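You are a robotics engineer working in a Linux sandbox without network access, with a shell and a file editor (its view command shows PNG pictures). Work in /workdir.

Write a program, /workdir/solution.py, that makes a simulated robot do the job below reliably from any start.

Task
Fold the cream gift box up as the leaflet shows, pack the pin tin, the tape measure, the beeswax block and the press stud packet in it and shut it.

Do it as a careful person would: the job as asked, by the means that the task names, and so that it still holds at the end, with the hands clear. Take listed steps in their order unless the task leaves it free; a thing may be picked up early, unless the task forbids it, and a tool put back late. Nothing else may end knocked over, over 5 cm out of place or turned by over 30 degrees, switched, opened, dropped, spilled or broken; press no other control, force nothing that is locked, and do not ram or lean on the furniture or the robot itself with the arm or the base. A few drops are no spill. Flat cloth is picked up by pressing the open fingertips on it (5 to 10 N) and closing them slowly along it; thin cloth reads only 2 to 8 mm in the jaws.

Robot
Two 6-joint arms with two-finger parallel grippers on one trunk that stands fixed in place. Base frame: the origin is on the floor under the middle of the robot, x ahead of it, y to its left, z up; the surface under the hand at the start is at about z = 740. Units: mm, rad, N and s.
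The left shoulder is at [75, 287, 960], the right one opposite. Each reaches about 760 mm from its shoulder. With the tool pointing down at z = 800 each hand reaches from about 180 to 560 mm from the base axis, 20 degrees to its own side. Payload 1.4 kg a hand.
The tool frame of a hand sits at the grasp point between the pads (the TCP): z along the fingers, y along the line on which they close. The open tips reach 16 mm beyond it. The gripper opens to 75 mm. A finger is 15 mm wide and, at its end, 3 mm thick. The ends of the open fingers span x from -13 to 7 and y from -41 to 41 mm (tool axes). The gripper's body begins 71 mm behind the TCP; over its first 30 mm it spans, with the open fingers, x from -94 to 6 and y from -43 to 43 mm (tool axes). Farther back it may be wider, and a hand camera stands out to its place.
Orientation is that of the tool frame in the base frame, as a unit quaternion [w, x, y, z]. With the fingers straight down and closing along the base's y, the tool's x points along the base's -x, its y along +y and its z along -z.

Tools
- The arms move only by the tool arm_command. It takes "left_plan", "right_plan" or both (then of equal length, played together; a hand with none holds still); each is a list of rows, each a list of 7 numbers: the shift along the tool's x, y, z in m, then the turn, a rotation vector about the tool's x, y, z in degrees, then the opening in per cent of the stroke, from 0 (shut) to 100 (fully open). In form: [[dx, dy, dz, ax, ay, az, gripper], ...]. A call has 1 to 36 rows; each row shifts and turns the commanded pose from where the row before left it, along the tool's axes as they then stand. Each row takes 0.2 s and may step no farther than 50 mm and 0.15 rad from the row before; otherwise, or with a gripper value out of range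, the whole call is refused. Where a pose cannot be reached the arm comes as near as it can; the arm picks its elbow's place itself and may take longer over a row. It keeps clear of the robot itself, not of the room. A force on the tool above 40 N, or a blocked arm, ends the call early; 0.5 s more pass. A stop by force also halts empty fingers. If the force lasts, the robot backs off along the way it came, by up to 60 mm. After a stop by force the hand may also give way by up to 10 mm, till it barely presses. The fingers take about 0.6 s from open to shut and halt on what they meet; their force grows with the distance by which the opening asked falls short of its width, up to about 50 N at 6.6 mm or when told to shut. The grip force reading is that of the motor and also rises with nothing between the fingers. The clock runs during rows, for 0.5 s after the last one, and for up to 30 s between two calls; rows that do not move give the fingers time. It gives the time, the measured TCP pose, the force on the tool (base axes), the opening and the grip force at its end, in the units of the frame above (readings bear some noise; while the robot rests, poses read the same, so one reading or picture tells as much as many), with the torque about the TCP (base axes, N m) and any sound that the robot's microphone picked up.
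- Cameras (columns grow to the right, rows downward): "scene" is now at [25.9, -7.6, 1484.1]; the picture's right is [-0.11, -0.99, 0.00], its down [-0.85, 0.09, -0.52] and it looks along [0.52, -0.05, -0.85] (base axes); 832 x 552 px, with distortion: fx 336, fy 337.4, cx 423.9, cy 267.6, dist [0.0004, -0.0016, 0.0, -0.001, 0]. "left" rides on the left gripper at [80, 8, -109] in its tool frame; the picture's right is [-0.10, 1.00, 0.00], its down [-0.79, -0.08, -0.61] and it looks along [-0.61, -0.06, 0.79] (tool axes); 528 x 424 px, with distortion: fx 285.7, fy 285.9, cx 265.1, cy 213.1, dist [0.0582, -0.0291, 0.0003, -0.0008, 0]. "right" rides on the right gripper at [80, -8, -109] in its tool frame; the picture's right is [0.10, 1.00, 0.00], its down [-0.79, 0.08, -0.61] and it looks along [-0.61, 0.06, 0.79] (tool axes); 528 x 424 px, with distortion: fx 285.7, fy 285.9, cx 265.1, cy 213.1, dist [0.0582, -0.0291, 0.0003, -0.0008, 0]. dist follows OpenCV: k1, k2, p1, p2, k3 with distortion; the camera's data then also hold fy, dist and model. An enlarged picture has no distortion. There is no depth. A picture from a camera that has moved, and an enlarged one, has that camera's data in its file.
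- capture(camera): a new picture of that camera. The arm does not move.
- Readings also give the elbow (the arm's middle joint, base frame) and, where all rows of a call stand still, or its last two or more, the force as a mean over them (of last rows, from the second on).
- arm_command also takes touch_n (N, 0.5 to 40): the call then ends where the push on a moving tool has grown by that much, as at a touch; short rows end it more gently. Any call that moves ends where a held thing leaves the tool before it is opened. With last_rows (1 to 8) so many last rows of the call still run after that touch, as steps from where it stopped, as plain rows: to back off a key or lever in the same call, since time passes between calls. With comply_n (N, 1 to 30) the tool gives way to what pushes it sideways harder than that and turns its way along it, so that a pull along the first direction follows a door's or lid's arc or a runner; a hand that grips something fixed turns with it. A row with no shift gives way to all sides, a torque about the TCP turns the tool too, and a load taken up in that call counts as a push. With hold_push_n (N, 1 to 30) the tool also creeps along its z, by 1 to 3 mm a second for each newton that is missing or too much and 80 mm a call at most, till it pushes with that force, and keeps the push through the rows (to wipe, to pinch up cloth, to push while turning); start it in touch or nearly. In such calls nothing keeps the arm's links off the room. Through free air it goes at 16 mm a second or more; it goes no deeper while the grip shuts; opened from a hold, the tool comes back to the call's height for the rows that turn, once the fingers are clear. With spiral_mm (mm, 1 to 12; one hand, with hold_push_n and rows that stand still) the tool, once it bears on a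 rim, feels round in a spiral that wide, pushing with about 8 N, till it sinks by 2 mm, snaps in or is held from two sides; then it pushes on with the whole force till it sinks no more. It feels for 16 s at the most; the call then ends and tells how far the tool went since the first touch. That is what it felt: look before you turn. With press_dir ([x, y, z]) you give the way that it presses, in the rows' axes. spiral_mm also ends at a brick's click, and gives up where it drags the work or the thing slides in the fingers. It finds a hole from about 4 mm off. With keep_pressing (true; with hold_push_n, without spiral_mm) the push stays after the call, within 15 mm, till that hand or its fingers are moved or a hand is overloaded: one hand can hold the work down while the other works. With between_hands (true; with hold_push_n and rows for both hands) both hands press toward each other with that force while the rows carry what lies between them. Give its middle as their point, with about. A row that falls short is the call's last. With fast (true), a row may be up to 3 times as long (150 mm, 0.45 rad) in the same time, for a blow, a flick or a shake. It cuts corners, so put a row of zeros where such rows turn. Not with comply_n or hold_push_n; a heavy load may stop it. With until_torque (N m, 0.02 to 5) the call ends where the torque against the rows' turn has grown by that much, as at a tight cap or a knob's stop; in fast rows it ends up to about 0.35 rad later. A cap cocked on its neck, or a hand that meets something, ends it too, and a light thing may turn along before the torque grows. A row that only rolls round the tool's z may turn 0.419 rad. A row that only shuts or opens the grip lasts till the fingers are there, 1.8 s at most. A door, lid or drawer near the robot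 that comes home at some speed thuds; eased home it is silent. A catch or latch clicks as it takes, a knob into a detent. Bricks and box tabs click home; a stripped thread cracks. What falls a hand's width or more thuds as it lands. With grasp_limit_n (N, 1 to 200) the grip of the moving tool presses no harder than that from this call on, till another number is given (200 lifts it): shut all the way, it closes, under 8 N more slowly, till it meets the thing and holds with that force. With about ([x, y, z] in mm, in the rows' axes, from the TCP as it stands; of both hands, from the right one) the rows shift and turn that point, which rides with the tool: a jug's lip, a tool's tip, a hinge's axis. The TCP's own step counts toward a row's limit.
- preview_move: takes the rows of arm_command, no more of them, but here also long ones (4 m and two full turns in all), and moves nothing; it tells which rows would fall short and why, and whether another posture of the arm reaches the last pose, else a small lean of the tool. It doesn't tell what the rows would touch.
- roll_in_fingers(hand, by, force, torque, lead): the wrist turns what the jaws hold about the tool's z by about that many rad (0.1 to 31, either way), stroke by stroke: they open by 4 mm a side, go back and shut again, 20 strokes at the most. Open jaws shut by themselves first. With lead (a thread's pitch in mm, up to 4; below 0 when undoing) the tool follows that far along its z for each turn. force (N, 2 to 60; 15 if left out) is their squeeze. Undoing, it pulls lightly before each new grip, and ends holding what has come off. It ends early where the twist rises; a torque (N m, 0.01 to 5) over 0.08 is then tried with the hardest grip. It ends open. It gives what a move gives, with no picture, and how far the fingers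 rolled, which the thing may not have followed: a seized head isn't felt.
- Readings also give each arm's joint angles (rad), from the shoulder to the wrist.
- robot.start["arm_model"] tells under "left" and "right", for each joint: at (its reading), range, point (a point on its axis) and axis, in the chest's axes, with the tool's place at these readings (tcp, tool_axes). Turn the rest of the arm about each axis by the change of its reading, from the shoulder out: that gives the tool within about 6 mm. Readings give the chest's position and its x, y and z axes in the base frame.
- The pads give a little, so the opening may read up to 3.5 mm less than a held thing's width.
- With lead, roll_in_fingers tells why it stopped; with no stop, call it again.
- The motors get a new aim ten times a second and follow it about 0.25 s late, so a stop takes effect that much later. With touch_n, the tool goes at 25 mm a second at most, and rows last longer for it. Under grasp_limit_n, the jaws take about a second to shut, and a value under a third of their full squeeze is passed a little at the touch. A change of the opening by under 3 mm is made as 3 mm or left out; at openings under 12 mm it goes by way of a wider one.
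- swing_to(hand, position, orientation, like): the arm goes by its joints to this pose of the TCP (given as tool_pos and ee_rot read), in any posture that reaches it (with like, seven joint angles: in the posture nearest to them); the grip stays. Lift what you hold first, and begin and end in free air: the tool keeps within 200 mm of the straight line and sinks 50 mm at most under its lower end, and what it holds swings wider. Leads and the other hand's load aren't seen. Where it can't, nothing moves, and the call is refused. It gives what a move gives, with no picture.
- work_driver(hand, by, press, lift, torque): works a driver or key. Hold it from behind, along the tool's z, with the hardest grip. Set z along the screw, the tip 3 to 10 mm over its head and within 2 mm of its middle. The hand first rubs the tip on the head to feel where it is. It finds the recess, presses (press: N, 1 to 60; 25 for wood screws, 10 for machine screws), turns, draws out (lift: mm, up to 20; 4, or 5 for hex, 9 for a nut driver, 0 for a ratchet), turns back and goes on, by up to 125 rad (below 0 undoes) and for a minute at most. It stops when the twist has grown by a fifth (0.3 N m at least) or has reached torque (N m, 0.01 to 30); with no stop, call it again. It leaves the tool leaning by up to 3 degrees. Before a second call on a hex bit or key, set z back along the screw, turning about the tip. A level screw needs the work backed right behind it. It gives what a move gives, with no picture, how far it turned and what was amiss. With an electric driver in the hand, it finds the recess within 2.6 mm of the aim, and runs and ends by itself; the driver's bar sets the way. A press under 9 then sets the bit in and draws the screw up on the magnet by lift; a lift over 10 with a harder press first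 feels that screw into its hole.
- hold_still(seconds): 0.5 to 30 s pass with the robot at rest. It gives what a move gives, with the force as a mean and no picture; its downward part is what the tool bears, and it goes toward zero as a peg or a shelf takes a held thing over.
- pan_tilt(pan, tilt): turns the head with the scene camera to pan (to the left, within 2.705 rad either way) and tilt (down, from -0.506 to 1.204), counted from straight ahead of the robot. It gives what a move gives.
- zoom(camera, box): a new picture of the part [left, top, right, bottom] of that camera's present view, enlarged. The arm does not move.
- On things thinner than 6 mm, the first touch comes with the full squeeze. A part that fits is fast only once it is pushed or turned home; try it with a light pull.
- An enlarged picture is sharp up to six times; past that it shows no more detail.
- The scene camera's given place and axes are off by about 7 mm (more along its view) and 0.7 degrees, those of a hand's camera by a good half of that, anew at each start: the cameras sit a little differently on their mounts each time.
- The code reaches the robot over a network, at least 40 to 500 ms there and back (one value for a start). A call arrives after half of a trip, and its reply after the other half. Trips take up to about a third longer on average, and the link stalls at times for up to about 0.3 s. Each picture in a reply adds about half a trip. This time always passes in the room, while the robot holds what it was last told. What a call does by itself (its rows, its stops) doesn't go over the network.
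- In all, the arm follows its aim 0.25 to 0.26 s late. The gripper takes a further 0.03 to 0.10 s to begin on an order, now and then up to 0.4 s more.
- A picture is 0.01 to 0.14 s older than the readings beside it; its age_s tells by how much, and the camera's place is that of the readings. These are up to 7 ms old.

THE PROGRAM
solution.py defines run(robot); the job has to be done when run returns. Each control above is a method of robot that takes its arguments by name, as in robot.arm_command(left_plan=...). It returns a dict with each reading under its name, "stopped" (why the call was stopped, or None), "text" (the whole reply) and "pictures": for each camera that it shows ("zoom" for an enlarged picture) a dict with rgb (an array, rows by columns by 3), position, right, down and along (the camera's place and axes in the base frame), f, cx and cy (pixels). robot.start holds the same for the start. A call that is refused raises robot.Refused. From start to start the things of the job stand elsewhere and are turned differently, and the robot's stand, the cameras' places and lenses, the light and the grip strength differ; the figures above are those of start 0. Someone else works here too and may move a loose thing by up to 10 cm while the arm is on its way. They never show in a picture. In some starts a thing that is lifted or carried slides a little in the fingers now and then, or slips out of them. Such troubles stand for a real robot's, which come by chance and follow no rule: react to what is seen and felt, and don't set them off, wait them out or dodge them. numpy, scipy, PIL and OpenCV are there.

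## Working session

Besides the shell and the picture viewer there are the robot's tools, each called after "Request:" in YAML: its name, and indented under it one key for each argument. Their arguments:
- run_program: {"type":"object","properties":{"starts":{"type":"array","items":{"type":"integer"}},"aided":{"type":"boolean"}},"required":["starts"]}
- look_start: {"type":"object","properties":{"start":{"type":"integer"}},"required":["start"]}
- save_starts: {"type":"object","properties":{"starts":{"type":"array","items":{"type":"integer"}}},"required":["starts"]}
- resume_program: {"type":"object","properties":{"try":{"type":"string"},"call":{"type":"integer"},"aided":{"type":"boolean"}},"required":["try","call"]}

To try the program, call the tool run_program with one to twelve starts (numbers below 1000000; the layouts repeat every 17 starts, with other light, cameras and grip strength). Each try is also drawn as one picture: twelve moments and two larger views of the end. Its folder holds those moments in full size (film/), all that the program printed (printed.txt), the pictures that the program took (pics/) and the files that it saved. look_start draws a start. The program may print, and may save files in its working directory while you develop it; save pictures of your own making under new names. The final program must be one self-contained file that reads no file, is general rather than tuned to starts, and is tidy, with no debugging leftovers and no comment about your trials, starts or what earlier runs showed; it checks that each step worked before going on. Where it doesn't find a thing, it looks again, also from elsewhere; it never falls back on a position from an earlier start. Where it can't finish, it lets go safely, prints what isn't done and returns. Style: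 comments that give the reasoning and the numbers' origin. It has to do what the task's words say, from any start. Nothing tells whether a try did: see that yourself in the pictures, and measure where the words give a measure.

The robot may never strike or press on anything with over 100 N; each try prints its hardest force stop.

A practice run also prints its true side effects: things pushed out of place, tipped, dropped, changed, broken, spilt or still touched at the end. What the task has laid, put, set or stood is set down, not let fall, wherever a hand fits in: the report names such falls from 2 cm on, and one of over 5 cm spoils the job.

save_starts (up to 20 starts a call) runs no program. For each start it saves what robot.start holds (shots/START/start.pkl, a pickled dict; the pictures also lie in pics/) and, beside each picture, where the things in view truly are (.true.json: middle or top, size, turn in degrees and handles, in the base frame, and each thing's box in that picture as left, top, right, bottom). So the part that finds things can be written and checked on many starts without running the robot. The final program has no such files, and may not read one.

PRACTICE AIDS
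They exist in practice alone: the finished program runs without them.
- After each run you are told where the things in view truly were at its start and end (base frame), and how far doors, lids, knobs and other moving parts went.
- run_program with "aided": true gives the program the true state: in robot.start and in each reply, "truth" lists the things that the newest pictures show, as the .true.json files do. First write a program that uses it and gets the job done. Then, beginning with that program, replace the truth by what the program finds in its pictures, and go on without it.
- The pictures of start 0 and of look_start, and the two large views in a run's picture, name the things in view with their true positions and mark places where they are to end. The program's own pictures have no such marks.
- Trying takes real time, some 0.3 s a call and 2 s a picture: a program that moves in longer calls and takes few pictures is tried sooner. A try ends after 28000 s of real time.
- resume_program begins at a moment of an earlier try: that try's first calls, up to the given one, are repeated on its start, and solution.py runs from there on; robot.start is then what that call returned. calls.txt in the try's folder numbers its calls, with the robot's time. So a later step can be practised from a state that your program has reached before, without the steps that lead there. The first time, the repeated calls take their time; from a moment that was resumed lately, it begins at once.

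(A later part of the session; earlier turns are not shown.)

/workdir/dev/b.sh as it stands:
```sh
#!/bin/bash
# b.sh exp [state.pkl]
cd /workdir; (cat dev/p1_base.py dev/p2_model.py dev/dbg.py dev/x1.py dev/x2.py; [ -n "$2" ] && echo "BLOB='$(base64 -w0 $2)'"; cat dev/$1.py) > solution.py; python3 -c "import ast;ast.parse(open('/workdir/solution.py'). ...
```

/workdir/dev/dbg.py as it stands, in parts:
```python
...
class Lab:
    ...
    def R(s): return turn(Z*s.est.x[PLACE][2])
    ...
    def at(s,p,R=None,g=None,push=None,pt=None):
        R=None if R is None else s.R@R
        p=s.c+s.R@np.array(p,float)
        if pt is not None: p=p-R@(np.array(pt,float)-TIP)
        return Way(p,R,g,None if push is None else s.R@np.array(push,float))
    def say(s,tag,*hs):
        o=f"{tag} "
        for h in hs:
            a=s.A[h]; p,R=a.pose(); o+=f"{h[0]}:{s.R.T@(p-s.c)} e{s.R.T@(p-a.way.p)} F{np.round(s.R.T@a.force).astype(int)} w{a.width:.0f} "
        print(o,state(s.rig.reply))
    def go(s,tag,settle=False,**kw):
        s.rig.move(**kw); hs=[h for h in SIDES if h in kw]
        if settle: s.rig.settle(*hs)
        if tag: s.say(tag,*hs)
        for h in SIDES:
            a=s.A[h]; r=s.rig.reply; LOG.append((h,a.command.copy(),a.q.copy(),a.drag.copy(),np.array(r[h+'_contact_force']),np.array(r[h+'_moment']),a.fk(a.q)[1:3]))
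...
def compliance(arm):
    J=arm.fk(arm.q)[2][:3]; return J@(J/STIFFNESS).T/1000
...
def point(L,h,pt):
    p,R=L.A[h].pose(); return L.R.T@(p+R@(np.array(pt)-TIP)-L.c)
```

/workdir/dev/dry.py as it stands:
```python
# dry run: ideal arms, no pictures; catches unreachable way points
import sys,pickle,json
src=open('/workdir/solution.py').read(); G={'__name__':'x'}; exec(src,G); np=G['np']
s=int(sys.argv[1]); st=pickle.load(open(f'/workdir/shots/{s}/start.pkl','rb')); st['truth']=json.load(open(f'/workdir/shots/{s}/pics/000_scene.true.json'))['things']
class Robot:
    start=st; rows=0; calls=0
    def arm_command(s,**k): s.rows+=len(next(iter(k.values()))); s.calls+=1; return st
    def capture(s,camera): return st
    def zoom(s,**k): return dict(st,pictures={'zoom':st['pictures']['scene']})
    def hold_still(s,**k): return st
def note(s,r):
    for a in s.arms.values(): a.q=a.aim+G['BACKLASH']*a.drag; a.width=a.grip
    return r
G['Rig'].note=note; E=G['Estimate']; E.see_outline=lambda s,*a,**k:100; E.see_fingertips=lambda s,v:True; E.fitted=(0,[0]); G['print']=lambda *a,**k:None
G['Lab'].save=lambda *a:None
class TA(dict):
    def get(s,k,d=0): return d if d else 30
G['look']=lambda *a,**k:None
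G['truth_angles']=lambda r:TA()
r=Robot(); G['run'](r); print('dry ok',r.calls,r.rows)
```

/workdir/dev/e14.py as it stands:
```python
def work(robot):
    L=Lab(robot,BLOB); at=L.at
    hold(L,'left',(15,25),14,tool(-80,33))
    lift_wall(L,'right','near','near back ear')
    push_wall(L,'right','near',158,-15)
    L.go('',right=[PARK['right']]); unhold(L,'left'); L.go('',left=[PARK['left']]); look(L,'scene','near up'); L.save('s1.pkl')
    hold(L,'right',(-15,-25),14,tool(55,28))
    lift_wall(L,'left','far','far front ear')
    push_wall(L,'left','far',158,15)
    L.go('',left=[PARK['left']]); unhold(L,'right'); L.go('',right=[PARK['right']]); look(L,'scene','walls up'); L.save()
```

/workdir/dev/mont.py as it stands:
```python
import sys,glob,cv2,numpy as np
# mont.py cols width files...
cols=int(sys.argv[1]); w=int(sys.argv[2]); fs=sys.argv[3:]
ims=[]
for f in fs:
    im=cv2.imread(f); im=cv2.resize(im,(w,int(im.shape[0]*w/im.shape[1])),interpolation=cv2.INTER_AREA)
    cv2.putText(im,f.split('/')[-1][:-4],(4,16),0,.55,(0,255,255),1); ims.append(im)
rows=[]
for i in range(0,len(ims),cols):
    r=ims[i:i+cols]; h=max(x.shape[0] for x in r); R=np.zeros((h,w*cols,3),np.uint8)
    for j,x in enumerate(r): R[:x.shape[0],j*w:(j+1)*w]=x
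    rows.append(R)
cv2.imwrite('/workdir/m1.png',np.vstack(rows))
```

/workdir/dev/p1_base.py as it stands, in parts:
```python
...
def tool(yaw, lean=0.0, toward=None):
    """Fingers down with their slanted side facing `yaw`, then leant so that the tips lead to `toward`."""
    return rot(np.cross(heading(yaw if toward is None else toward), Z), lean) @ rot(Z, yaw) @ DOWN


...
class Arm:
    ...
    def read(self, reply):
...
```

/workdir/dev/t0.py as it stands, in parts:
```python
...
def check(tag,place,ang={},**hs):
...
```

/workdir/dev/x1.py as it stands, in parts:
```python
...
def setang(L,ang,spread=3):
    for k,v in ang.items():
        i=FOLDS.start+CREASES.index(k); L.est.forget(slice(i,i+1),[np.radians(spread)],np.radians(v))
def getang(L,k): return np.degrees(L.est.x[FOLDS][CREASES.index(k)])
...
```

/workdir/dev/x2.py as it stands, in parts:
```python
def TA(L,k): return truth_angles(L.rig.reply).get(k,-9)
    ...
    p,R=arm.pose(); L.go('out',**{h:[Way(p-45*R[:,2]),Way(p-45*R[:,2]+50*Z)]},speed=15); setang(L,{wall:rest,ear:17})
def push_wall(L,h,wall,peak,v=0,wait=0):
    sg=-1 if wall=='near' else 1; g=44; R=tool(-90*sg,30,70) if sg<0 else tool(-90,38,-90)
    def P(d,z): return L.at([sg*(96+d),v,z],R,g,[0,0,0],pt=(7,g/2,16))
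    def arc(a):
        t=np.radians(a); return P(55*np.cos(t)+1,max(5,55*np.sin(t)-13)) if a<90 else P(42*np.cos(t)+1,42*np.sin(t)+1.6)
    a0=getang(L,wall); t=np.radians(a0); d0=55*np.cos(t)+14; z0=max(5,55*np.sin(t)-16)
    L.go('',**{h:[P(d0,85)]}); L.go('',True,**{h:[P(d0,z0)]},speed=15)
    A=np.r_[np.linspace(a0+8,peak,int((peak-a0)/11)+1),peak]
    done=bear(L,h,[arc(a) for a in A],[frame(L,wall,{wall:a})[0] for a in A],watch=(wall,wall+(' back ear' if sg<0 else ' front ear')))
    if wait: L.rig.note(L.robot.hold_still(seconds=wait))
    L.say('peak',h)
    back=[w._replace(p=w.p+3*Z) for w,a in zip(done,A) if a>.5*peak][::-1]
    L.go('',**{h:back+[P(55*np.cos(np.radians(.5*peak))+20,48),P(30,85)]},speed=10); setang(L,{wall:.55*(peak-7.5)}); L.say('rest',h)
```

```bash
cd /workdir; cat > /tmp/c.py <<'EOF'
exec(open('/workdir/dev/t0.py').read())
pl=(386,-109,9)
for hu,hv,v in ((45,25,-15),(45,35,-20),(30,40,-25),(55,30,-10)):
  for a in (125,160):
    t=np.radians(a); d,z=(42*np.cos(t)+1,42*np.sin(t)+1.6)
    check(f'{hu,hv,v} near{a}',pl,{'near':a},right=((-96-d,v,z),tool(90,30,70),44,(7,22,16)),left=((hu,hv,2),tool(-80,33),0))
    check(f'   far{a}',pl,{'near':85,'far':a},left=((96+d,-v,z),tool(-90,38,-90),44,(7,22,16)),right=((-hu,-hv,2),tool(80,28),0))
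EOF
python3 /tmp/c.py
```

```text
(45, 25, -15) near125: r[ 26.  14. 137.  10.  66. -69.] l[ 43.  51.  87.  12.  75. -24.]  hands=20(body-finger)
   far125: l[ 41.  49.  83.  17.  67. -33.] r[ 22.  26. 130.  12.  64. -65.]  hands=-2(finger-body) rbox=23(body-near)
(45, 25, -15) near160: r[ 25.  20. 134.   6.  66. -70.] l[ 43.  51.  87.  12.  75. -24.]  hands=2(body-finger)
   far160: l[ 42.  49.  87.  12.  67. -32.] r[ 22.  26. 130.  12.  64. -65.]  hands=0(finger-body) rbox=23(body-near)
(45, 35, -20) near125: r[ 25.  14. 137.  10.  66. -70.] l[ 42.  50.  90.  11.  75. -25.]  hands=21(body-finger)
   far125: l[ 41.  48.  84.  17.  66. -34.] r[ 20.  26. 130.  13.  64. -67.]  hands=3(finger-body) rbox=23(body-near)
(45, 35, -20) near160: r[ 24.  20. 135.   7.  66. -71.] l[ 42.  50.  90.  11.  75. -25.]  hands=5(body-finger)
   far160: l[ 42.  49.  89.  11.  67. -33.] r[ 20.  26. 130.  13.  64. -67.]  hands=-3(finger-body) rbox=23(body-near)
(30, 40, -25) near125: r[ 24.  14. 137.  11.  66. -71.] l[ 43.  47.  95.   8.  75. -24.]  hands=9(body-finger)
   far125: l[ 40.  48.  85.  16.  66. -34.] r[ 18.  28. 126.  15.  64. -68.]  hands=10(finger-body)
(30, 40, -25) near160: r[ 23.  20. 135.   7.  66. -72.] l[ 43.  47.  95.   8.  75. -24.]  hands=-1(body-finger)
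   far160: l[ 42.  48.  90.  11.  67. -33.] r[ 18.  28. 126.  15.  64. -68.]  hands=-0(finger-body)
(55, 30, -10) near125: r[ 27.  14. 137.  10.  67. -68.] l[ 41.  52.  86.  13.  74. -26.]  hands=30(body-finger)
   far125: l[ 41.  50.  81.  18.  67. -33.] r[ 21.  25. 133.  11.  64. -65.]  hands=7(finger-body) rbox=22(body-near)
(55, 30, -10) near160: r[ 26.  20. 134.   6.  66. -69.] l[ 41.  52.  86.  13.  74. -26.]  hands=12(body-finger)
   far160: l[ 43.  50.  86.  12.  68. -32.] r[ 21.  25. 133.  11.  64. -65.]  hands=-3(finger-body) rbox=22(body-near)
```

```bash
cd /workdir; cat > /tmp/c.py <<'EOF'
exec(open('/workdir/dev/t0.py').read())
pl=(386,-109,9)
for hu,hv,v,RL,RR in ((20,55,-35,tool(0,33,-70),tool(55,28)),(20,65,-35,tool(-80,33),tool(30,28,60)),(30,45,-25,tool(-30,33,-70),tool(0,28,70)),(0,65,-35,tool(-50,33,-70),tool(20,28,70))):
  for a in (125,160):
    t=np.radians(a); d,z=(42*np.cos(t)+1,42*np.sin(t)+1.6)
    check(f'{hu,hv,v} near{a}',pl,{'near':a},right=((-96-d,v,z),tool(90,30,70),44,(7,22,16)),left=((hu,hv,2),RL,0))
    check(f'   far{a}',pl,{'near':85,'far':a},left=((96+d,-v,z),tool(-90,38,-90),44,(7,22,16)),right=((-hu,-hv,2),RR,0))
EOF
python3 /tmp/c.py
```

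```text
(20, 55, -35) near125: r[ 22.  13. 138.  12.  65. -73.] l[ 38.  45. 105.  -1.  78.  50.]  
   far125: l[ 39.  46.  88.  15.  66. -35.] r[ 17.  26. 132.   2.  70. -43.]  hands=30(finger-body)
(20, 55, -35) near160: r[ 21.  20. 135.   8.  65. -74.] l[ 38.  45. 105.  -1.  78.  50.]  hands=59(body-finger)
   far160: l[ 41.  47.  93.  10.  67. -34.] r[ 17.  26. 132.   2.  70. -43.]  hands=14(finger-body)
(20, 65, -35) near125: r[ 22.  13. 138.  12.  65. -73.] l[ 42.  43. 103.   4.  75. -25.]  hands=28(body-finger)
   far125: l[ 39.  46.  88.  15.  66. -35.] r[ 12.  29. 126.   8.  67. -24.]  hands=37(finger-body)
(20, 65, -35) near160: r[ 21.  20. 135.   8.  65. -74.] l[ 42.  43. 103.   4.  75. -25.]  hands=21(body-finger)
   far160: l[ 41.  47.  93.  10.  67. -34.] r[ 12.  29. 126.   8.  67. -24.]  hands=33(finger-body)
(30, 45, -25) near125: r[ 24.  14. 137.  11.  66. -71.] l[40. 47. 98.  4. 79. 22.]  hands=53(body-finger) lbox=23(cam-near front ear)
   far125: l[ 40.  48.  85.  16.  66. -34.] r[ 11.  33. 122.  13.  64.   4.]  hands=51(finger-body)
(30, 45, -25) near160: r[ 23.  20. 135.   7.  66. -72.] l[40. 47. 98.  4. 79. 22.]  hands=36(body-finger)
   far160: l[ 42.  48.  90.  11.  67. -33.] r[ 11.  33. 122.  13.  64.   4.]  hands=45(finger-body)
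(0, 65, -35) near125: r[ 22.  13. 138.  12.  65. -73.] l[ 43.  41. 108.  -1.  80.   5.]  hands=30(body-finger)
   far125: l[ 39.  46.  88.  15.  66. -35.] r[ 10.  36. 114.  19.  64. -17.]  hands=55(finger-body)
(0, 65, -35) near160: r[ 21.  20. 135.   8.  65. -74.] l[ 43.  41. 108.  -1.  80.   5.]  hands=17(body-finger)
   far160: l[ 41.  47.  93.  10.  67. -34.] r[ 10.  36. 114.  19.  64. -17.]  hands=47(finger-body)
```

```bash
cd /workdir; sed -i "s/hold(L,'left',(15,25),14,tool(-80,33))/hold(L,'left',(30,45),14,tool(-20,33,-65))/; s/hold(L,'right',(-15,-25),14,tool(55,28))/hold(L,'right',(-30,-45),14,tool(0,28,55))/; s/158,-15/158,-25/; s/158,15/158,25/" dev/e14.py; dev/b.sh e14 runs/027_start1/state.pkl; python3 dev/dry.py 1
```

```text
dry ok 92 619
```

Request:
resume_program:
  try: "027_start1"
  call: 64
  aided: true

```text
start 1: the program crashed; ended at 383 s after 110 calls; force stops 0; side effects: kit box is still touched; kit box left side is still touched; picture: runs/035_start1/film.png
truly, at the start (base frame, mm): cream gift box middle [390.0, -72.0, 741.0], turned -171.0 degrees; pin tin middle [363.0, 257.0, 749.0], turned -130.0 degrees; cream gift box inside top [390.0, -73.0, 742.0], turned -171.0 degrees; tape measure middle [277.0, 201.0, 750.0], turned 71.0 degrees; beeswax block middle [636.0, 234.0, 749.0], turned 78.0 degrees; press stud packet middle [453.0, 190.0, 749.0], turned 133.0 degrees; cream gift box right front ear middle [251.0, 14.0, 741.0], turned to -0.0 degrees (shut 90.0, open 0.0); cream gift box right side middle [268.0, -91.0, 741.0], turned to 0.0 degrees (shut 90.0, open 0.0); cream gift box front wall middle [373.0, 34.0, 741.0], turned to -0.0 degrees (shut 90.0, open 0.0); cream gift box inner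 wall middle [364.0, 93.0, 741.0], turned to -0.0 degrees (shut 90.0, open 0.0); cream gift box wall top middle [368.0, 64.0, 741.0], turned to -0.0 degrees (shut 90.0, open 0.0); cream gift box right back ear middle [285.0, -196.0, 741.0], turned to 0.0 degrees (shut 90.0, open 0.0); cream gift box back wall middle [407.0, -177.0, 741.0], turned to -0.0 degrees (shut 90.0, open 0.0); cream gift box left front ear middle [495.0, 53.0, 741.0], turned to -0.0 degrees (shut 90.0, open 0.0); cream gift box left side middle [512.0, -52.0, 741.0], turned to 0.0 degrees (shut 90.0, open 0.0); cream gift box right lid wing middle [311.0, -301.0, 741.0], turned to 0.0 degrees (shut 90.0, open 0.0)
truly, at the end (base frame, mm): cream gift box middle [376.0, -111.0, 742.0], turned -171.0 degrees; pin tin middle [363.0, 257.0, 749.0], turned -130.0 degrees; cream gift box inside top [377.0, -112.0, 743.0], turned -171.0 degrees; tape measure middle [277.0, 201.0, 750.0], turned 71.0 degrees; beeswax block middle [636.0, 234.0, 749.0], turned 78.0 degrees; press stud packet middle [453.0, 190.0, 749.0], turned 133.0 degrees; cream gift box left side middle [467.0, -97.0, 769.0], turned to 99.3 degrees (shut 90.0, open 0.0); cream gift box back wall middle [393.0, -217.0, 741.0], turned to 0.4 degrees (shut 90.0, open 0.0); cream gift box left front ear middle [442.0, 5.0, 768.0], turned to 17.7 degrees (shut 90.0, open 0.0); cream gift box right back ear middle [276.0, -233.0, 759.0], turned to 19.0 degrees (shut 90.0, open 0.0); cream gift box right side middle [256.0, -130.0, 751.0], turned to 20.9 degrees (shut 90.0, open 0.0); cream gift box front wall middle [360.0, -5.0, 742.0], turned to -1.7 degrees (shut 90.0, open 0.0); cream gift box wall top middle [355.0, 24.0, 741.0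], turned to 1.4 degrees (shut 90.0, open 0.0); cream gift box left back ear middle [484.0, -202.0, 768.0], turned to -0.8 degrees (shut 90.0, open 0.0); cream gift box inner wall middle [351.0, 53.0, 741.0], turned to 0.2 degrees (shut 90.0, open 0.0); cream gift box lid middle [409.0, -319.0, 741.0], turned to -0.0 degrees (shut 90.0, open 0.0)
truly, parts that move: cream gift box right front ear turns from 90 (shut) to 0 (open) degrees: -0 at the start, -0 to -0 on the way, 0 at the end; cream gift box right side turns from 90 (shut) to 0 (open) degrees: 0 at the start, 0 to 47.3 on the way, 20.9 at the end; cream gift box front wall turns from 90 (shut) to 0 (open) degrees: -0 at the start, -5.2 to 1.5 on the way, -1.7 at the end; cream gift box inner wall turns from 90 (shut) to 0 (open) degrees: -0 at the start, -0 to 0.2 on the way, 0.2 at the end; cream gift box wall top turns from 90 (shut) to 0 (open) degrees: -0 at the start, -0 to 3.7 on the way, 1.4 at the end; cream gift box right back ear turns from 90 (shut) to 0 (open) degrees: 0 at the start, 0 to 37.8 on the way, 19 at the end; cream gift box back wall turns from 90 (shut) to 0 (open) degrees: -0 at the start, -6 to 1.3 on the way, 0.4 at the end; cream gift box left front ear turns from 90 (shut) to 0 (open) degrees: -0 at the start, -0 to 38.7 on the way, 17.7 at the end
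4.5] e[ 1.  -0.   0.1] F[ 0  1 -1] w44  [(380.0, -110.0, 741.0, 9.0, 0)]{'front': 0.8, 'near': 20, 'far front ear': 1.3, 'near back ear': 19}
rest r:[-104.3  -19.4   94.3] e[0.3 0.4 2.3] F[ 0 -1 -4] w44  [(380.0, -110.0, 741.0, 9.0, 0)]{'front': 0.8, 'near': 20, 'far front ear': 1.3, 'near back ear': 19}
   zoom [(380.0, -110.0, 741.0, 9.0, 0)]{'near back ear': 19, 'near': 20}
STATE None
hold r:[-31.9 -46.6   1.1] e[-1.9 -1.6 -1.9] F[ 0  2 15] w0  [(379.0, -110.0, 741.0, 9.0, 0)]{'near back ear': 19, 'near': 20, 'front': 0.7}
c [ 0.6 -6.8  1.8] 0.12965752037251624
z0 -1.2 (-4.9 -0.5|1.3) (3.7 1.8|2.3) (3.8 3.6|4.0) (-6.2 4.9|1.1) 
 (-4.9 -0.7|1.1) (3.7 2.0|2.2) (4.0 4.1|4.1) (4.1 4.2|4.1) (4.9 5.4|6.0) (6.0 5.9|8.6) (16.5 10.0|19.3) (27.7 14.3|29.2)
   ga 6
ear l:[132.7  95.   24.2] e[3.7 0.2 0.8] F[0 0 2] w16  [(380.0, -111.0, 741.0, 8.0, 0)]{'far front ear': 36, 'near back ear': 19, 'near': 20, 'far': 1.9, 'front': 0.5}
top l:[ 98.6 101.2  41.7] e[-1.9  1.6 -0.1] F[0 1 5] w1  [(379.0, -111.0, 741.0, 8.0, 0)]{'far front ear': 38, 'near back ear': 19, 'near': 20, 'front': 0.5, 'far': 55}
out l:[117.7 135.  115.1] e[ 4.8 -0.1  3.5] F[-1 -1 -4] w24  [(380.0, -111.0, 741.0, 8.0, 0)]{'near back ear': 19, 'near': 20, 'far front ear': 20, 'front': 0.5, 'far': 25}
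Traceback (most recent call last):
  File "solution.py", line 569, in run
    try: work(robot)
         ~~~~^^^^^^^
  File "solution.py", line 730, in work
    push_wall(L,'left','far',158,25)
    ~~~~~~~~~^^^^^^^^^^^^^^^^^^^^^^^
  File "solution.py", line 716, in push_wall
    done=bear(L,h,[arc(a) for a in A],[frame(L,wall,{wall:a})[0] for a in A],watch=(wall,wall+(' back ear' if sg<0 else ' front ear')))
  File "solution.py", line 688, in bear
    done.append(w._replace(push=R@f)); L.go('',**{h:[done[-1]]},speed=speed)
                                       ~~~~^^^^^^^^^^^^^^^^^^^^^^^^^^^^^^^^^
  File "solution.py", line 537, in go
    s.rig.move(**kw); hs=[h for h in SIDES if h in kw]
    ~~~~~~~~~~^^^^^^
  File "solution.py", line 206, in move
    raise Trouble(reply["stopped"] or [k for k in reply["text"].split("\n") if "out of reach" in k][0])
<run_path>.Trouble: stopped in row 2 (left hand): the arm was blocked (hand on something outside); the commanded pose is now the measured one
```

```bash
cd /workdir; head -c 2600 runs/035_start1/printed.txt; echo; python3 dev/mont.py 3 530 $(ls runs/035_start1/film/*.png | tail -9)
```

```text
hold l:[29.1 48.7  0. ] e[-0.9  3.7 -3. ] F[ 0 -1 17] w0  [(379.0, -109.0, 741.0, 9.0, 0)]{}
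c [-0.1  4.   0.4] 0.053499014551897185
z0 -1.5 (-8.2 -1.5|0.0) (2.2 0.5|1.0) (2.4 4.7|4.9) (-11.4 5.8|0.5) 
 (-7.3 -0.0|0.5) (2.1 0.8|1.4) (2.4 4.3|4.7) (2.7 6.3|6.9) (2.9 6.3|6.9) (6.9 6.5|11.1) (15.1 7.3|17.2) (26.0 10.8|26.8)
   ga 6
ear r:[-130.8  -97.5   22.2] e[-1.8 -2.7 -1.1] F[-3  3  2] w16  [(379.0, -109.0, 741.0, 8.0, 0)]{'near back ear': 35, 'near': 1.1}
top r:[-102.5 -102.3   41.6] e[ 3.  -1.8  3.8] F[-8  4  9] w1  [(380.0, -110.0, 743.0, 9.0, 2)]{'near back ear': 37, 'front': 1.5, 'back': -6.0, 'far front ear': 1.5, 'near': 47, 'lid': 4.5}
out r:[-116.8 -137.9  106.2] e[-0.7 -0.9  0.1] F[ 0  0 -3] w24  [(379.0, -110.0, 741.0, 9.0, 0)]{'front': 0.8, 'near back ear': 19, 'far front ear': 1.3, 'near': 19}
|20 19 e2,0,2 f-0.1,-0.2,0.4|30 19 e4,0,2 f3.7,0.8,-1.8|21 19 e4,1,8 f4.9,1.0,-1.6|21 19 e-2,3,12 f-0.8,-0.2,0.7|21 19 e-0,0,-4 f-0.9,-0.1,0.4|21 19 e0,-0,-3 f-1.4,-0.2,0.1|21 19 e1,-0,-4 f-1.9,-0.3,-0.5|21 19 e2,-0,-3 f-1.6,-0.3,-0.7|21 19 e1,0,-1 f-1.4,-0.1,-0.7|21 19 e7,-2,-4 f-0.6,-0.3,-0.6|21 19 e1,1,-2 f-0.8,-0.3,-1.4|21 19 e5,0,-1 f-0.4,-0.1,-1.0|21 19 e3,0,-1 f-0.2,-0.2,-1.6|21 19 e1,0,-0 f-0.1,-0.2,-1.8
peak r:[-35.7 -19.8  24.5] e[ 1.  -0.   0.1] F[ 0  1 -1] w44  [(380.0, -110.0, 741.0, 9.0, 0)]{'front': 0.8, 'near': 20, 'far front ear': 1.3, 'near back ear': 19}
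rest r:[-104.3  -19.4   94.3] e[0.3 0.4 2.3] F[ 0 -1 -4] w44  [(380.0, -110.0, 741.0, 9.0, 0)]{'front': 0.8, 'near': 20, 'far front ear': 1.3, 'near back ear': 19}
   zoom [(380.0, -110.0, 741.0, 9.0, 0)]{'near back ear': 19, 'near': 20}
STATE None
hold r:[-31.9 -46.6   1.1] e[-1.9 -1.6 -1.9] F[ 0  2 15] w0  [(379.0, -110.0, 741.0, 9.0, 0)]{'near back ear': 19, 'near': 20, 'front': 0.7}
c [ 0.6 -6.8  1.8] 0.12965752037251624
z0 -1.2 (-4.9 -0.5|1.3) (3.7 1.8|2.3) (3.8 3.6|4.0) (-6.2 4.9|1.1) 
 (-4.9 -0.7|1.1) (3.7 2.0|2.2) (4.0 4.1|4.1) (4.1 4.2|4.1) (4.9 5.4|6.0) (6.0 5.9|8.6) (16.5 10.0|19.3) (27.7 14.3|29.2)
   ga 6
ear l:[132.7  95.   24.2] e[3.7 0.2 0.8] F[0 0 2] w16  [(380.0, -111.0, 741.0, 8.0, 0)]{'far front ear': 36, 'near back ear': 19, 'near': 20, 'far': 1.9, 'front': 0.5}
top l:[ 98.6 101.2  41.7] e[-1.9  1.6 -0.1] F[0 1 5] w1  [(379.0, -111.0, 741.0, 8.0, 0)]{'far front ear': 38, 'near back ear': 19, 'near': 20, 'front': 0.5, 'far': 55}
out l:[117.7 135.  115.1] e[ 4.8 -0.1  3.5] F[-1 -1 -4] w24  [(380.0, -111.0, 741.0, 8.0, 0)]{'near back ear': 19, 'near': 20, 'far front ear': 20, 'front': 0.5, 'far': 25}
Traceback (most recent call last):
```

View /workdir/m1.png

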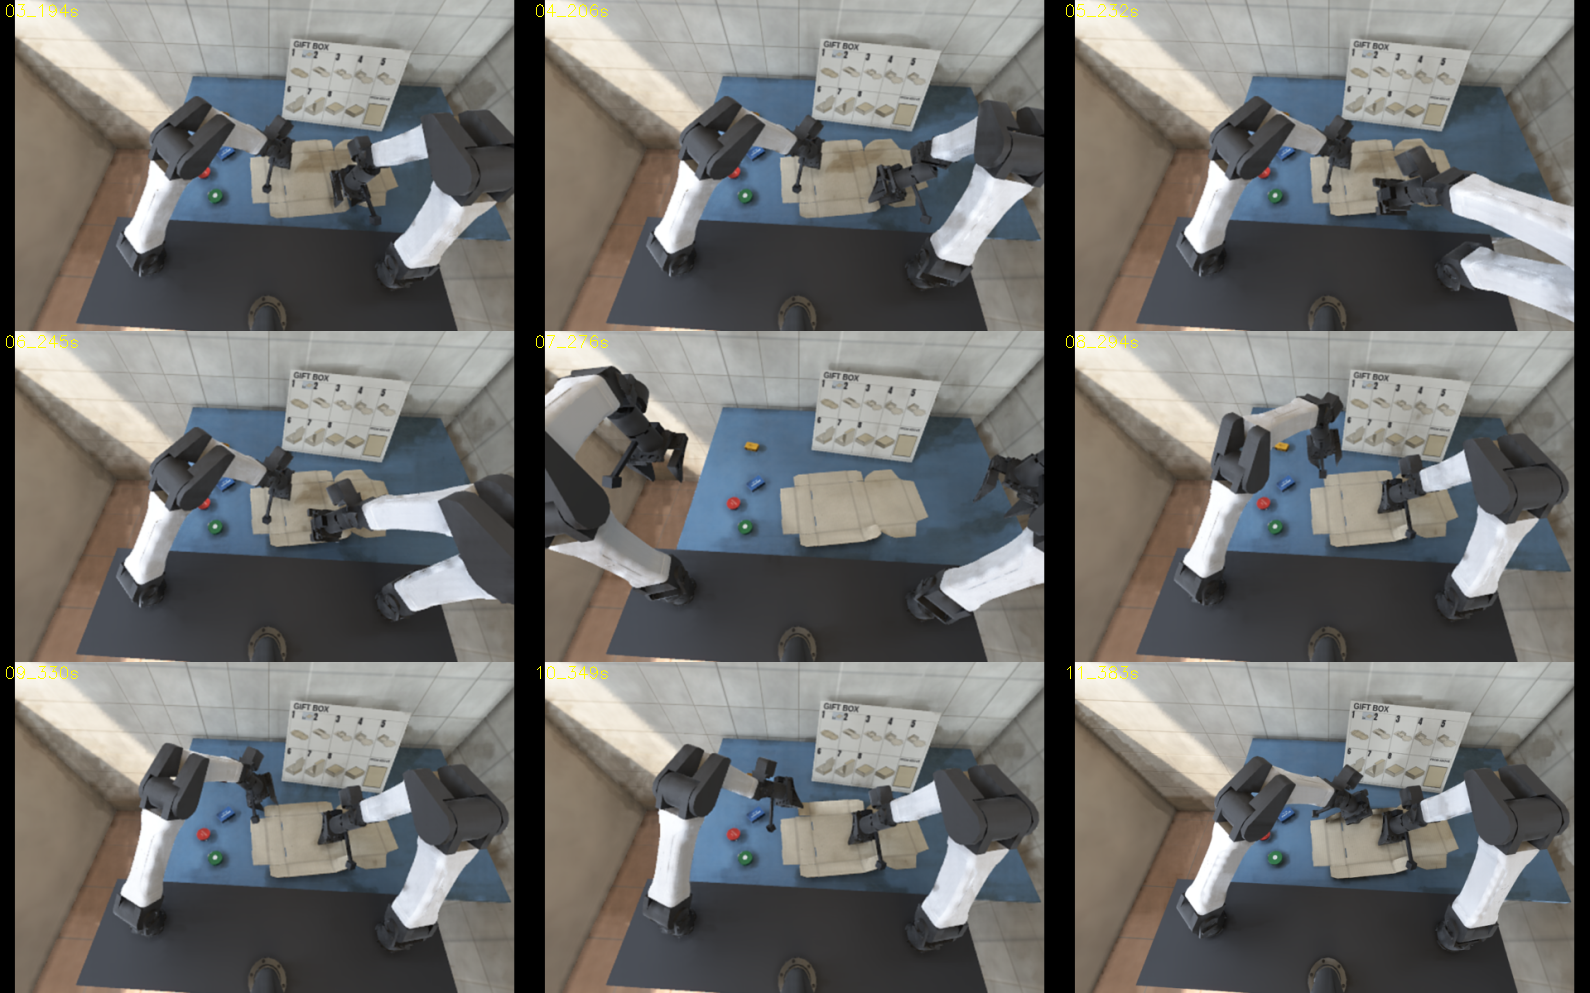

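```bash
cd /workdir; python3 - <<'EOF'
s=open('dev/x2.py').read()
i=s.index('def push_wall')
s=s[:i]+'''def push_wall(L,h,wall,peak,v=0,wait=0):
    sg=-1 if wall=='near' else 1; g=44; R=tool(-90*sg,30,70) if sg<0 else tool(-90,38,-90); pt=(7,g/2,16); arm=L.A[h]
    P=lambda d,z,f=(0,0):L.at([sg*(96+d),v,z],R,g,[sg*f[0],0,f[1]],pt=pt)
    cs=lambda a:np.array([np.cos(np.radians(a)),np.sin(np.radians(a))])
    a=getang(L,wall); d0,z0=55*cs(a)+[14,-16]; z0=max(5,z0)
    L.go('',**{h:[P(d0,85)]}); L.go('',True,**{h:[P(d0,z0)]},speed=15)
    f=.5; bias=np.zeros(2); done=[]; ear=wall+(' back ear' if sg<0 else ' front ear'); goal=a
    for n in range(24):
        last=goal; goal=min(a+13,peak)
        want=np.array([55*cs(goal)[0]+1,max(5,min(43,55*cs(a)[1]-10))]) if goal<90 else 42*cs(goal)+[1,1.6]
        m=cs(max(goal,80)+90); f+=.03*(goal-last)
        done.append((goal,P(*(want+bias),f*m))); L.go('',**{h:[done[-1][1]]},speed=8)
        p=point(L,h,pt); now=np.array([sg*p[0]-96,p[2]]); lag=want-now
        a=max(a,np.degrees(np.arccos(min(1,(now[0]-1)/55)) if now[0]>1 else np.arctan2(now[1]-1.6,now[0]-1)))
        m3=L.R@[sg*m[0],0,m[1]]; f=np.clip(f+.6*(lag@m)/(m3@compliance(arm)@m3),0,9)
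        bias=np.clip(bias+.5*(lag-m*(lag@m)),-8,8)
        print('%.0f>%.0f/%.0f e%.0f %.0f,%.0f f%.1f'%(goal,a,TA(L,wall),TA(L,ear),*now,f),end='|')
        if a>peak-2: break
    if wait: L.rig.note(L.robot.hold_still(seconds=wait))
    L.say('\\npeak',h)
    back=[w._replace(p=w.p+3*Z) for a,w in done if a>.5*peak][::-1]
    L.go('',**{h:back+[P(55*cs(.5*peak)[0]+20,48),P(30,85)]},speed=10); setang(L,{wall:.55*(peak-7.5)}); L.say('rest',h)
'''
open('dev/x2.py','w').write(s)
EOF
dev/b.sh e14 runs/027_start1/state.pkl; python3 dev/dry.py 1
```

```text
dry ok 76 594
```

Request:
resume_program:
  try: "027_start1"
  call: 64
  aided: true

```text
start 1: the program ran to its end; ended at 485 s after 157 calls; force stops 0; side effects: none; picture: runs/036_start1/film.png
truly, at the start (base frame, mm): cream gift box middle [390.0, -72.0, 741.0], turned -171.0 degrees; pin tin middle [363.0, 257.0, 749.0], turned -130.0 degrees; cream gift box inside top [390.0, -73.0, 742.0], turned -171.0 degrees; tape measure middle [277.0, 201.0, 750.0], turned 71.0 degrees; beeswax block middle [636.0, 234.0, 749.0], turned 78.0 degrees; press stud packet middle [453.0, 190.0, 749.0], turned 133.0 degrees; cream gift box right front ear middle [251.0, 14.0, 741.0], turned to -0.0 degrees (shut 90.0, open 0.0); cream gift box right side middle [268.0, -91.0, 741.0], turned to 0.0 degrees (shut 90.0, open 0.0); cream gift box front wall middle [373.0, 34.0, 741.0], turned to -0.0 degrees (shut 90.0, open 0.0); cream gift box inner wall middle [364.0, 93.0, 741.0], turned to -0.0 degrees (shut 90.0, open 0.0); cream gift box wall top middle [368.0, 64.0, 741.0], turned to -0.0 degrees (shut 90.0, open 0.0); cream gift box right back ear middle [285.0, -196.0, 741.0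], turned to 0.0 degrees (shut 90.0, open 0.0); cream gift box back wall middle [407.0, -177.0, 741.0], turned to -0.0 degrees (shut 90.0, open 0.0); cream gift box left front ear middle [495.0, 53.0, 741.0], turned to -0.0 degrees (shut 90.0, open 0.0); cream gift box left side middle [512.0, -52.0, 741.0], turned to 0.0 degrees (shut 90.0, open 0.0); cream gift box right lid wing middle [311.0, -301.0, 741.0], turned to 0.0 degrees (shut 90.0, open 0.0)
truly, at the end (base frame, mm): cream gift box middle [377.0, -110.0, 741.0], turned -171.0 degrees; pin tin middle [363.0, 257.0, 749.0], turned -130.0 degrees; cream gift box inside top [377.0, -111.0, 742.0], turned -171.0 degrees; tape measure middle [277.0, 201.0, 750.0], turned 71.0 degrees; beeswax block middle [636.0, 234.0, 749.0], turned 78.0 degrees; press stud packet middle [453.0, 190.0, 749.0], turned 133.0 degrees; cream gift box right lid wing middle [299.0, -340.0, 741.0], turned to 0.1 degrees (shut 90.0, open 0.0); cream gift box lid flap middle [428.0, -416.0, 741.0], turned to 0.0 degrees (shut 90.0, open 0.0); cream gift box lid middle [411.0, -318.0, 741.0], turned to -0.0 degrees (shut 90.0, open 0.0); cream gift box right back ear middle [284.0, -230.0, 767.0], turned to -26.8 degrees (shut 90.0, open 0.0); cream gift box back wall middle [395.0, -216.0, 741.0], turned to 0.0 degrees (shut 90.0, open 0.0); cream gift box left lid wing middle [525.0, -303.0, 741.0], turned to 0.1 degrees (shut 90.0, open 0.0); cream gift box inner wall middle [350.0, 54.0, 741.0], turned to 0.1 degrees (shut 90.0, open 0.0); cream gift box left back ear middle [498.0, -197.0, 767.0], turned to -11.4 degrees (shut 90.0, open 0.0); cream gift box right side middle [280.0, -126.0, 768.0], turned to 84.2 degrees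 (shut 90.0, open 0.0); cream gift box wall top middle [355.0, 25.0, 741.0], turned to 0.3 degrees (shut 90.0, open 0.0)
truly, parts that move: cream gift box right front ear turns from 90 (shut) to 0 (open) degrees: -0 at the start, -38 to -0 on the way, -27.2 at the end; cream gift box right side turns from 90 (shut) to 0 (open) degrees: 0 at the start, 0 to 154.1 on the way, 84.2 at the end; cream gift box front wall turns from 90 (shut) to 0 (open) degrees: -0 at the start, -6.8 to 1.7 on the way, 0 at the end; cream gift box inner wall turns from 90 (shut) to 0 (open) degrees: -0 at the start, -0 to 0.1 on the way, 0.1 at the end; cream gift box wall top turns from 90 (shut) to 0 (open) degrees: -0 at the start, -0 to 4.9 on the way, 0.3 at the end; cream gift box right back ear turns from 90 (shut) to 0 (open) degrees: 0 at the start, -38.3 to 37.7 on the way, -26.8 at the end; cream gift box back wall turns from 90 (shut) to 0 (open) degrees: -0 at the start, -6.7 to 1.7 on the way, 0 at the end; cream gift box left front ear turns from 90 (shut) to 0 (open) degrees: -0 at the start, -28.1 to 37.4 on the way, -4.8 at the end
381.0, -110.0, 741.0, 9.0, 0)]{'front': 0.6, 'near': 82, 'rim': 0.6, 'far front ear': 1.3, 'near back ear': -27, 'near front ear': -27}
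   zoom [(381.0, -110.0, 741.0, 9.0, 0)]{'near back ear': -27, 'near': 82, 'rim': 0.6}
STATE None
hold r:[-32.5 -45.3   0.8] e[-2.5 -0.3 -2.2] F[ 0  0 16] w0  [(381.0, -110.0, 741.0, 9.0, 0)]{'near': 82, 'near back ear': -27, 'front': 0.6, 'near front ear': -27, 'rim': 0.6}
c [ 0.6 -6.8  1.8] 0.12897622401733608
z0 -1.1 (-5.6 -0.0|1.3) (15.7 5.5|1.2) (16.1 12.3|1.2) (-8.0 5.1|-0.0) 
 (-5.5 -1.1|-0.0) (2.6 1.4|1.2) (2.9 6.0|5.5) (10.0 5.7|0.9) (9.5 7.4|0.9) (11.6 9.0|0.9) (18.8 8.0|0.9) (30.1 15.4|0.9)
z0 -1.4 (-9.1 0.1|0.9) (2.3 0.2|0.8) (2.8 3.4|3.9) (-8.5 5.9|1.3) 
 (-7.7 -0.4|1.2) (2.7 0.3|1.2) (3.5 7.2|7.3) (11.7 6.8|1.2) (10.5 8.2|1.2) (10.2 10.4|1.2) (15.9 3.5|-0.0) (29.3 11.3|-0.0)
z0 -1.3 (-8.4 -0.0|-0.0) (2.9 0.3|-0.0) (3.4 6.4|5.5) (-7.7 6.2|1.0) 
 (-5.7 0.1|1.0) (2.9 0.4|1.0) (3.0 2.2|2.7) (3.2 2.8|2.9) (3.6 3.0|3.7) (6.1 4.2|8.3) (14.7 5.6|15.6) (24.0 10.2|24.2)
   ga 6
ear l:[129.1  95.9  21.5] e[ 0.1  1.1 -1.9] F[-1  1  3] w16  [(380.0, -110.0, 741.0, 9.0, 0)]{'far front ear': 34, 'near': 82, 'near back ear': -27, 'far': 1.8, 'front': 0.6, 'rim': 0.5}
top l:[ 98.8 101.1  36.9] e[-2.1  1.9 -0.2] F[-1  3  6] w1  [(379.0, -109.0, 741.0, 9.0, 0)]{'far front ear': 37, 'near': 82, 'near back ear': -27, 'front': 0.6, 'rim': 0.5, 'far': 55}
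out l:[113.6 133.8 108.7] e[ 2.9 -1.1  2.2] F[-1 -2 -3] w24  [(380.0, -110.0, 741.0, 9.0, 0)]{'near': 82, 'near back ear': -27, 'far front ear': 20, 'front': 0.6, 'rim': 0.5, 'far': 25}
38>34/29 e20 46,14 f1.1|47>40/36 e20 43,21 f1.7|53>48/44 e20 38,27 f2.2|61>58/54 e20 30,32 f2.6|71>71/68 e20 19,37 f2.9|84>92/88 e20 -1,42 f2.7|105>100/94 e20 -6,40 f3.6|113>104/97 e20 -9,41 f4.2|117>111/104 e20 -14,41 f4.6|124>114/106 e20 -16,40 f5.3|127>116/108 e19 -17,38 f5.9|129>119/110 e19 -19,37 f6.4|132>123/114 e18 -21,36 f6.9|136>152/144 e-10 -40,23 f6.1|158>160/151 e-28 -38,16 f6.7|
peak l:[35.7 20.4 20.4] e[ 1.9  0.9 -2.6] F[ 2  2 11] w44  [(377.0, -110.0, 741.0, 9.0, 0)]{'far': 150, 'near': 84, 'far front ear': -28, 'near back ear': -26, 'rim': 0.3, 'far back ear': -27}
rest l:[106.3  19.6  91.5] e[2.3 0.1 2.2] F[-3  1 -3] w44  [(377.0, -110.0, 741.0, 9.0, 0)]{'near': 84, 'far': 83, 'near back ear': -26, 'far front ear': -4.8, 'far back ear': -11, 'near front ear': -27}
   zoom [(377.0, -110.0, 741.0, 9.0, 0)]{'near back ear': -26, 'far back ear': -11, 'near': 84, 'rim': 0.3}
STATE None
```

```bash
cd /workdir; sed -n 2,11p runs/036_start1/printed.txt | cut -c1-900; ls runs/036_start1/pics; python3 dev/mont.py 2 800 runs/036_start1/pics/*zoom.png
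```

```text
c [-0.2  4.   0.4] 0.053229750721937405
z0 -1.6 (-6.5 -1.7|0.0) (2.5 0.6|0.7) (2.9 5.0|5.0) (-10.2 5.7|0.9) 
 (-6.6 0.1|0.9) (2.5 0.4|1.4) (2.6 4.3|5.1) (3.1 6.2|7.0) (2.9 5.1|5.9) (7.5 6.9|12.1) (14.9 6.4|16.5) (25.9 10.1|26.1)
   ga 6
ear r:[-130.9  -97.1   20.3] e[-1.9 -2.3 -3. ] F[-3  3  3] w16  [(379.0, -109.0, 741.0, 8.0, 0)]{'near back ear': 33, 'near': 1.0}
top r:[-102.5 -102.6   41.6] e[ 3.2 -2.5  4.4] F[-9  5  9] w1  [(380.0, -110.0, 743.0, 9.0, 2)]{'near back ear': 37, 'front': 1.7, 'back': -6.7, 'far front ear': 1.7, 'near': 47, 'lid': 5.0}
out r:[-114.4 -138.5  103.9] e[ 1.3 -1.3 -1.5] F[-1  1 -3] w24  [(380.0, -110.0, 741.0, 9.0, 0)]{'front': 0.8, 'near back ear': 18, 'far front ear': 1.3, 'near': 19}
34>24/17 e18 51,8 f1.2|37>29/24 e18 49,14 f1.5|42>32/27 e18 47,17 f2.0|45>34/29 e18 46,18 f2.5|47>36/30 e18 46,19 f3.0|49>37/31 e18 45,20 f3.5|50>45/40 e18 40,23 f3.7|58>80/75 e18 10,36 f2.7|93>99/95 e18 -5,40 f3.5|112>111/108 e18 -14,40 f4.1|124>116/112 e18 -16,37 f5.3|129>136/132 e0 -31,33 f4.5|149>150/146 e-16 -43,27 f4.7|158>157/154 e-38 -46,21 f5.4|
peak r:[-29.3 -21.3  28.8] e[10.  -1.5  7. ] F[-2 -2 13] w44  [(381.0, -110.0, 741.0, 9.0, 0)]{'near': 154, 'front': 0.6, 'near back ear': -38, 'rim': 0.6, 'far front ear': 1.3, 'near front ear': -38}
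rest r:[-101.7  -19.5   95.8] e[3.  0.3 3.7] F[ 1  0 -4] w44  [(381.0, -110.0, 741.0, 9.0, 0)]{'front': 0.6, 'near': 82, 'rim': 0.6, 'far front ear': 1.3, 'near back ear': -27, 'near front ear': -27}
092_scene.json
092_scene.png
157_zoom.json
157_zoom.png
268_zoom.json
268_zoom.png
```

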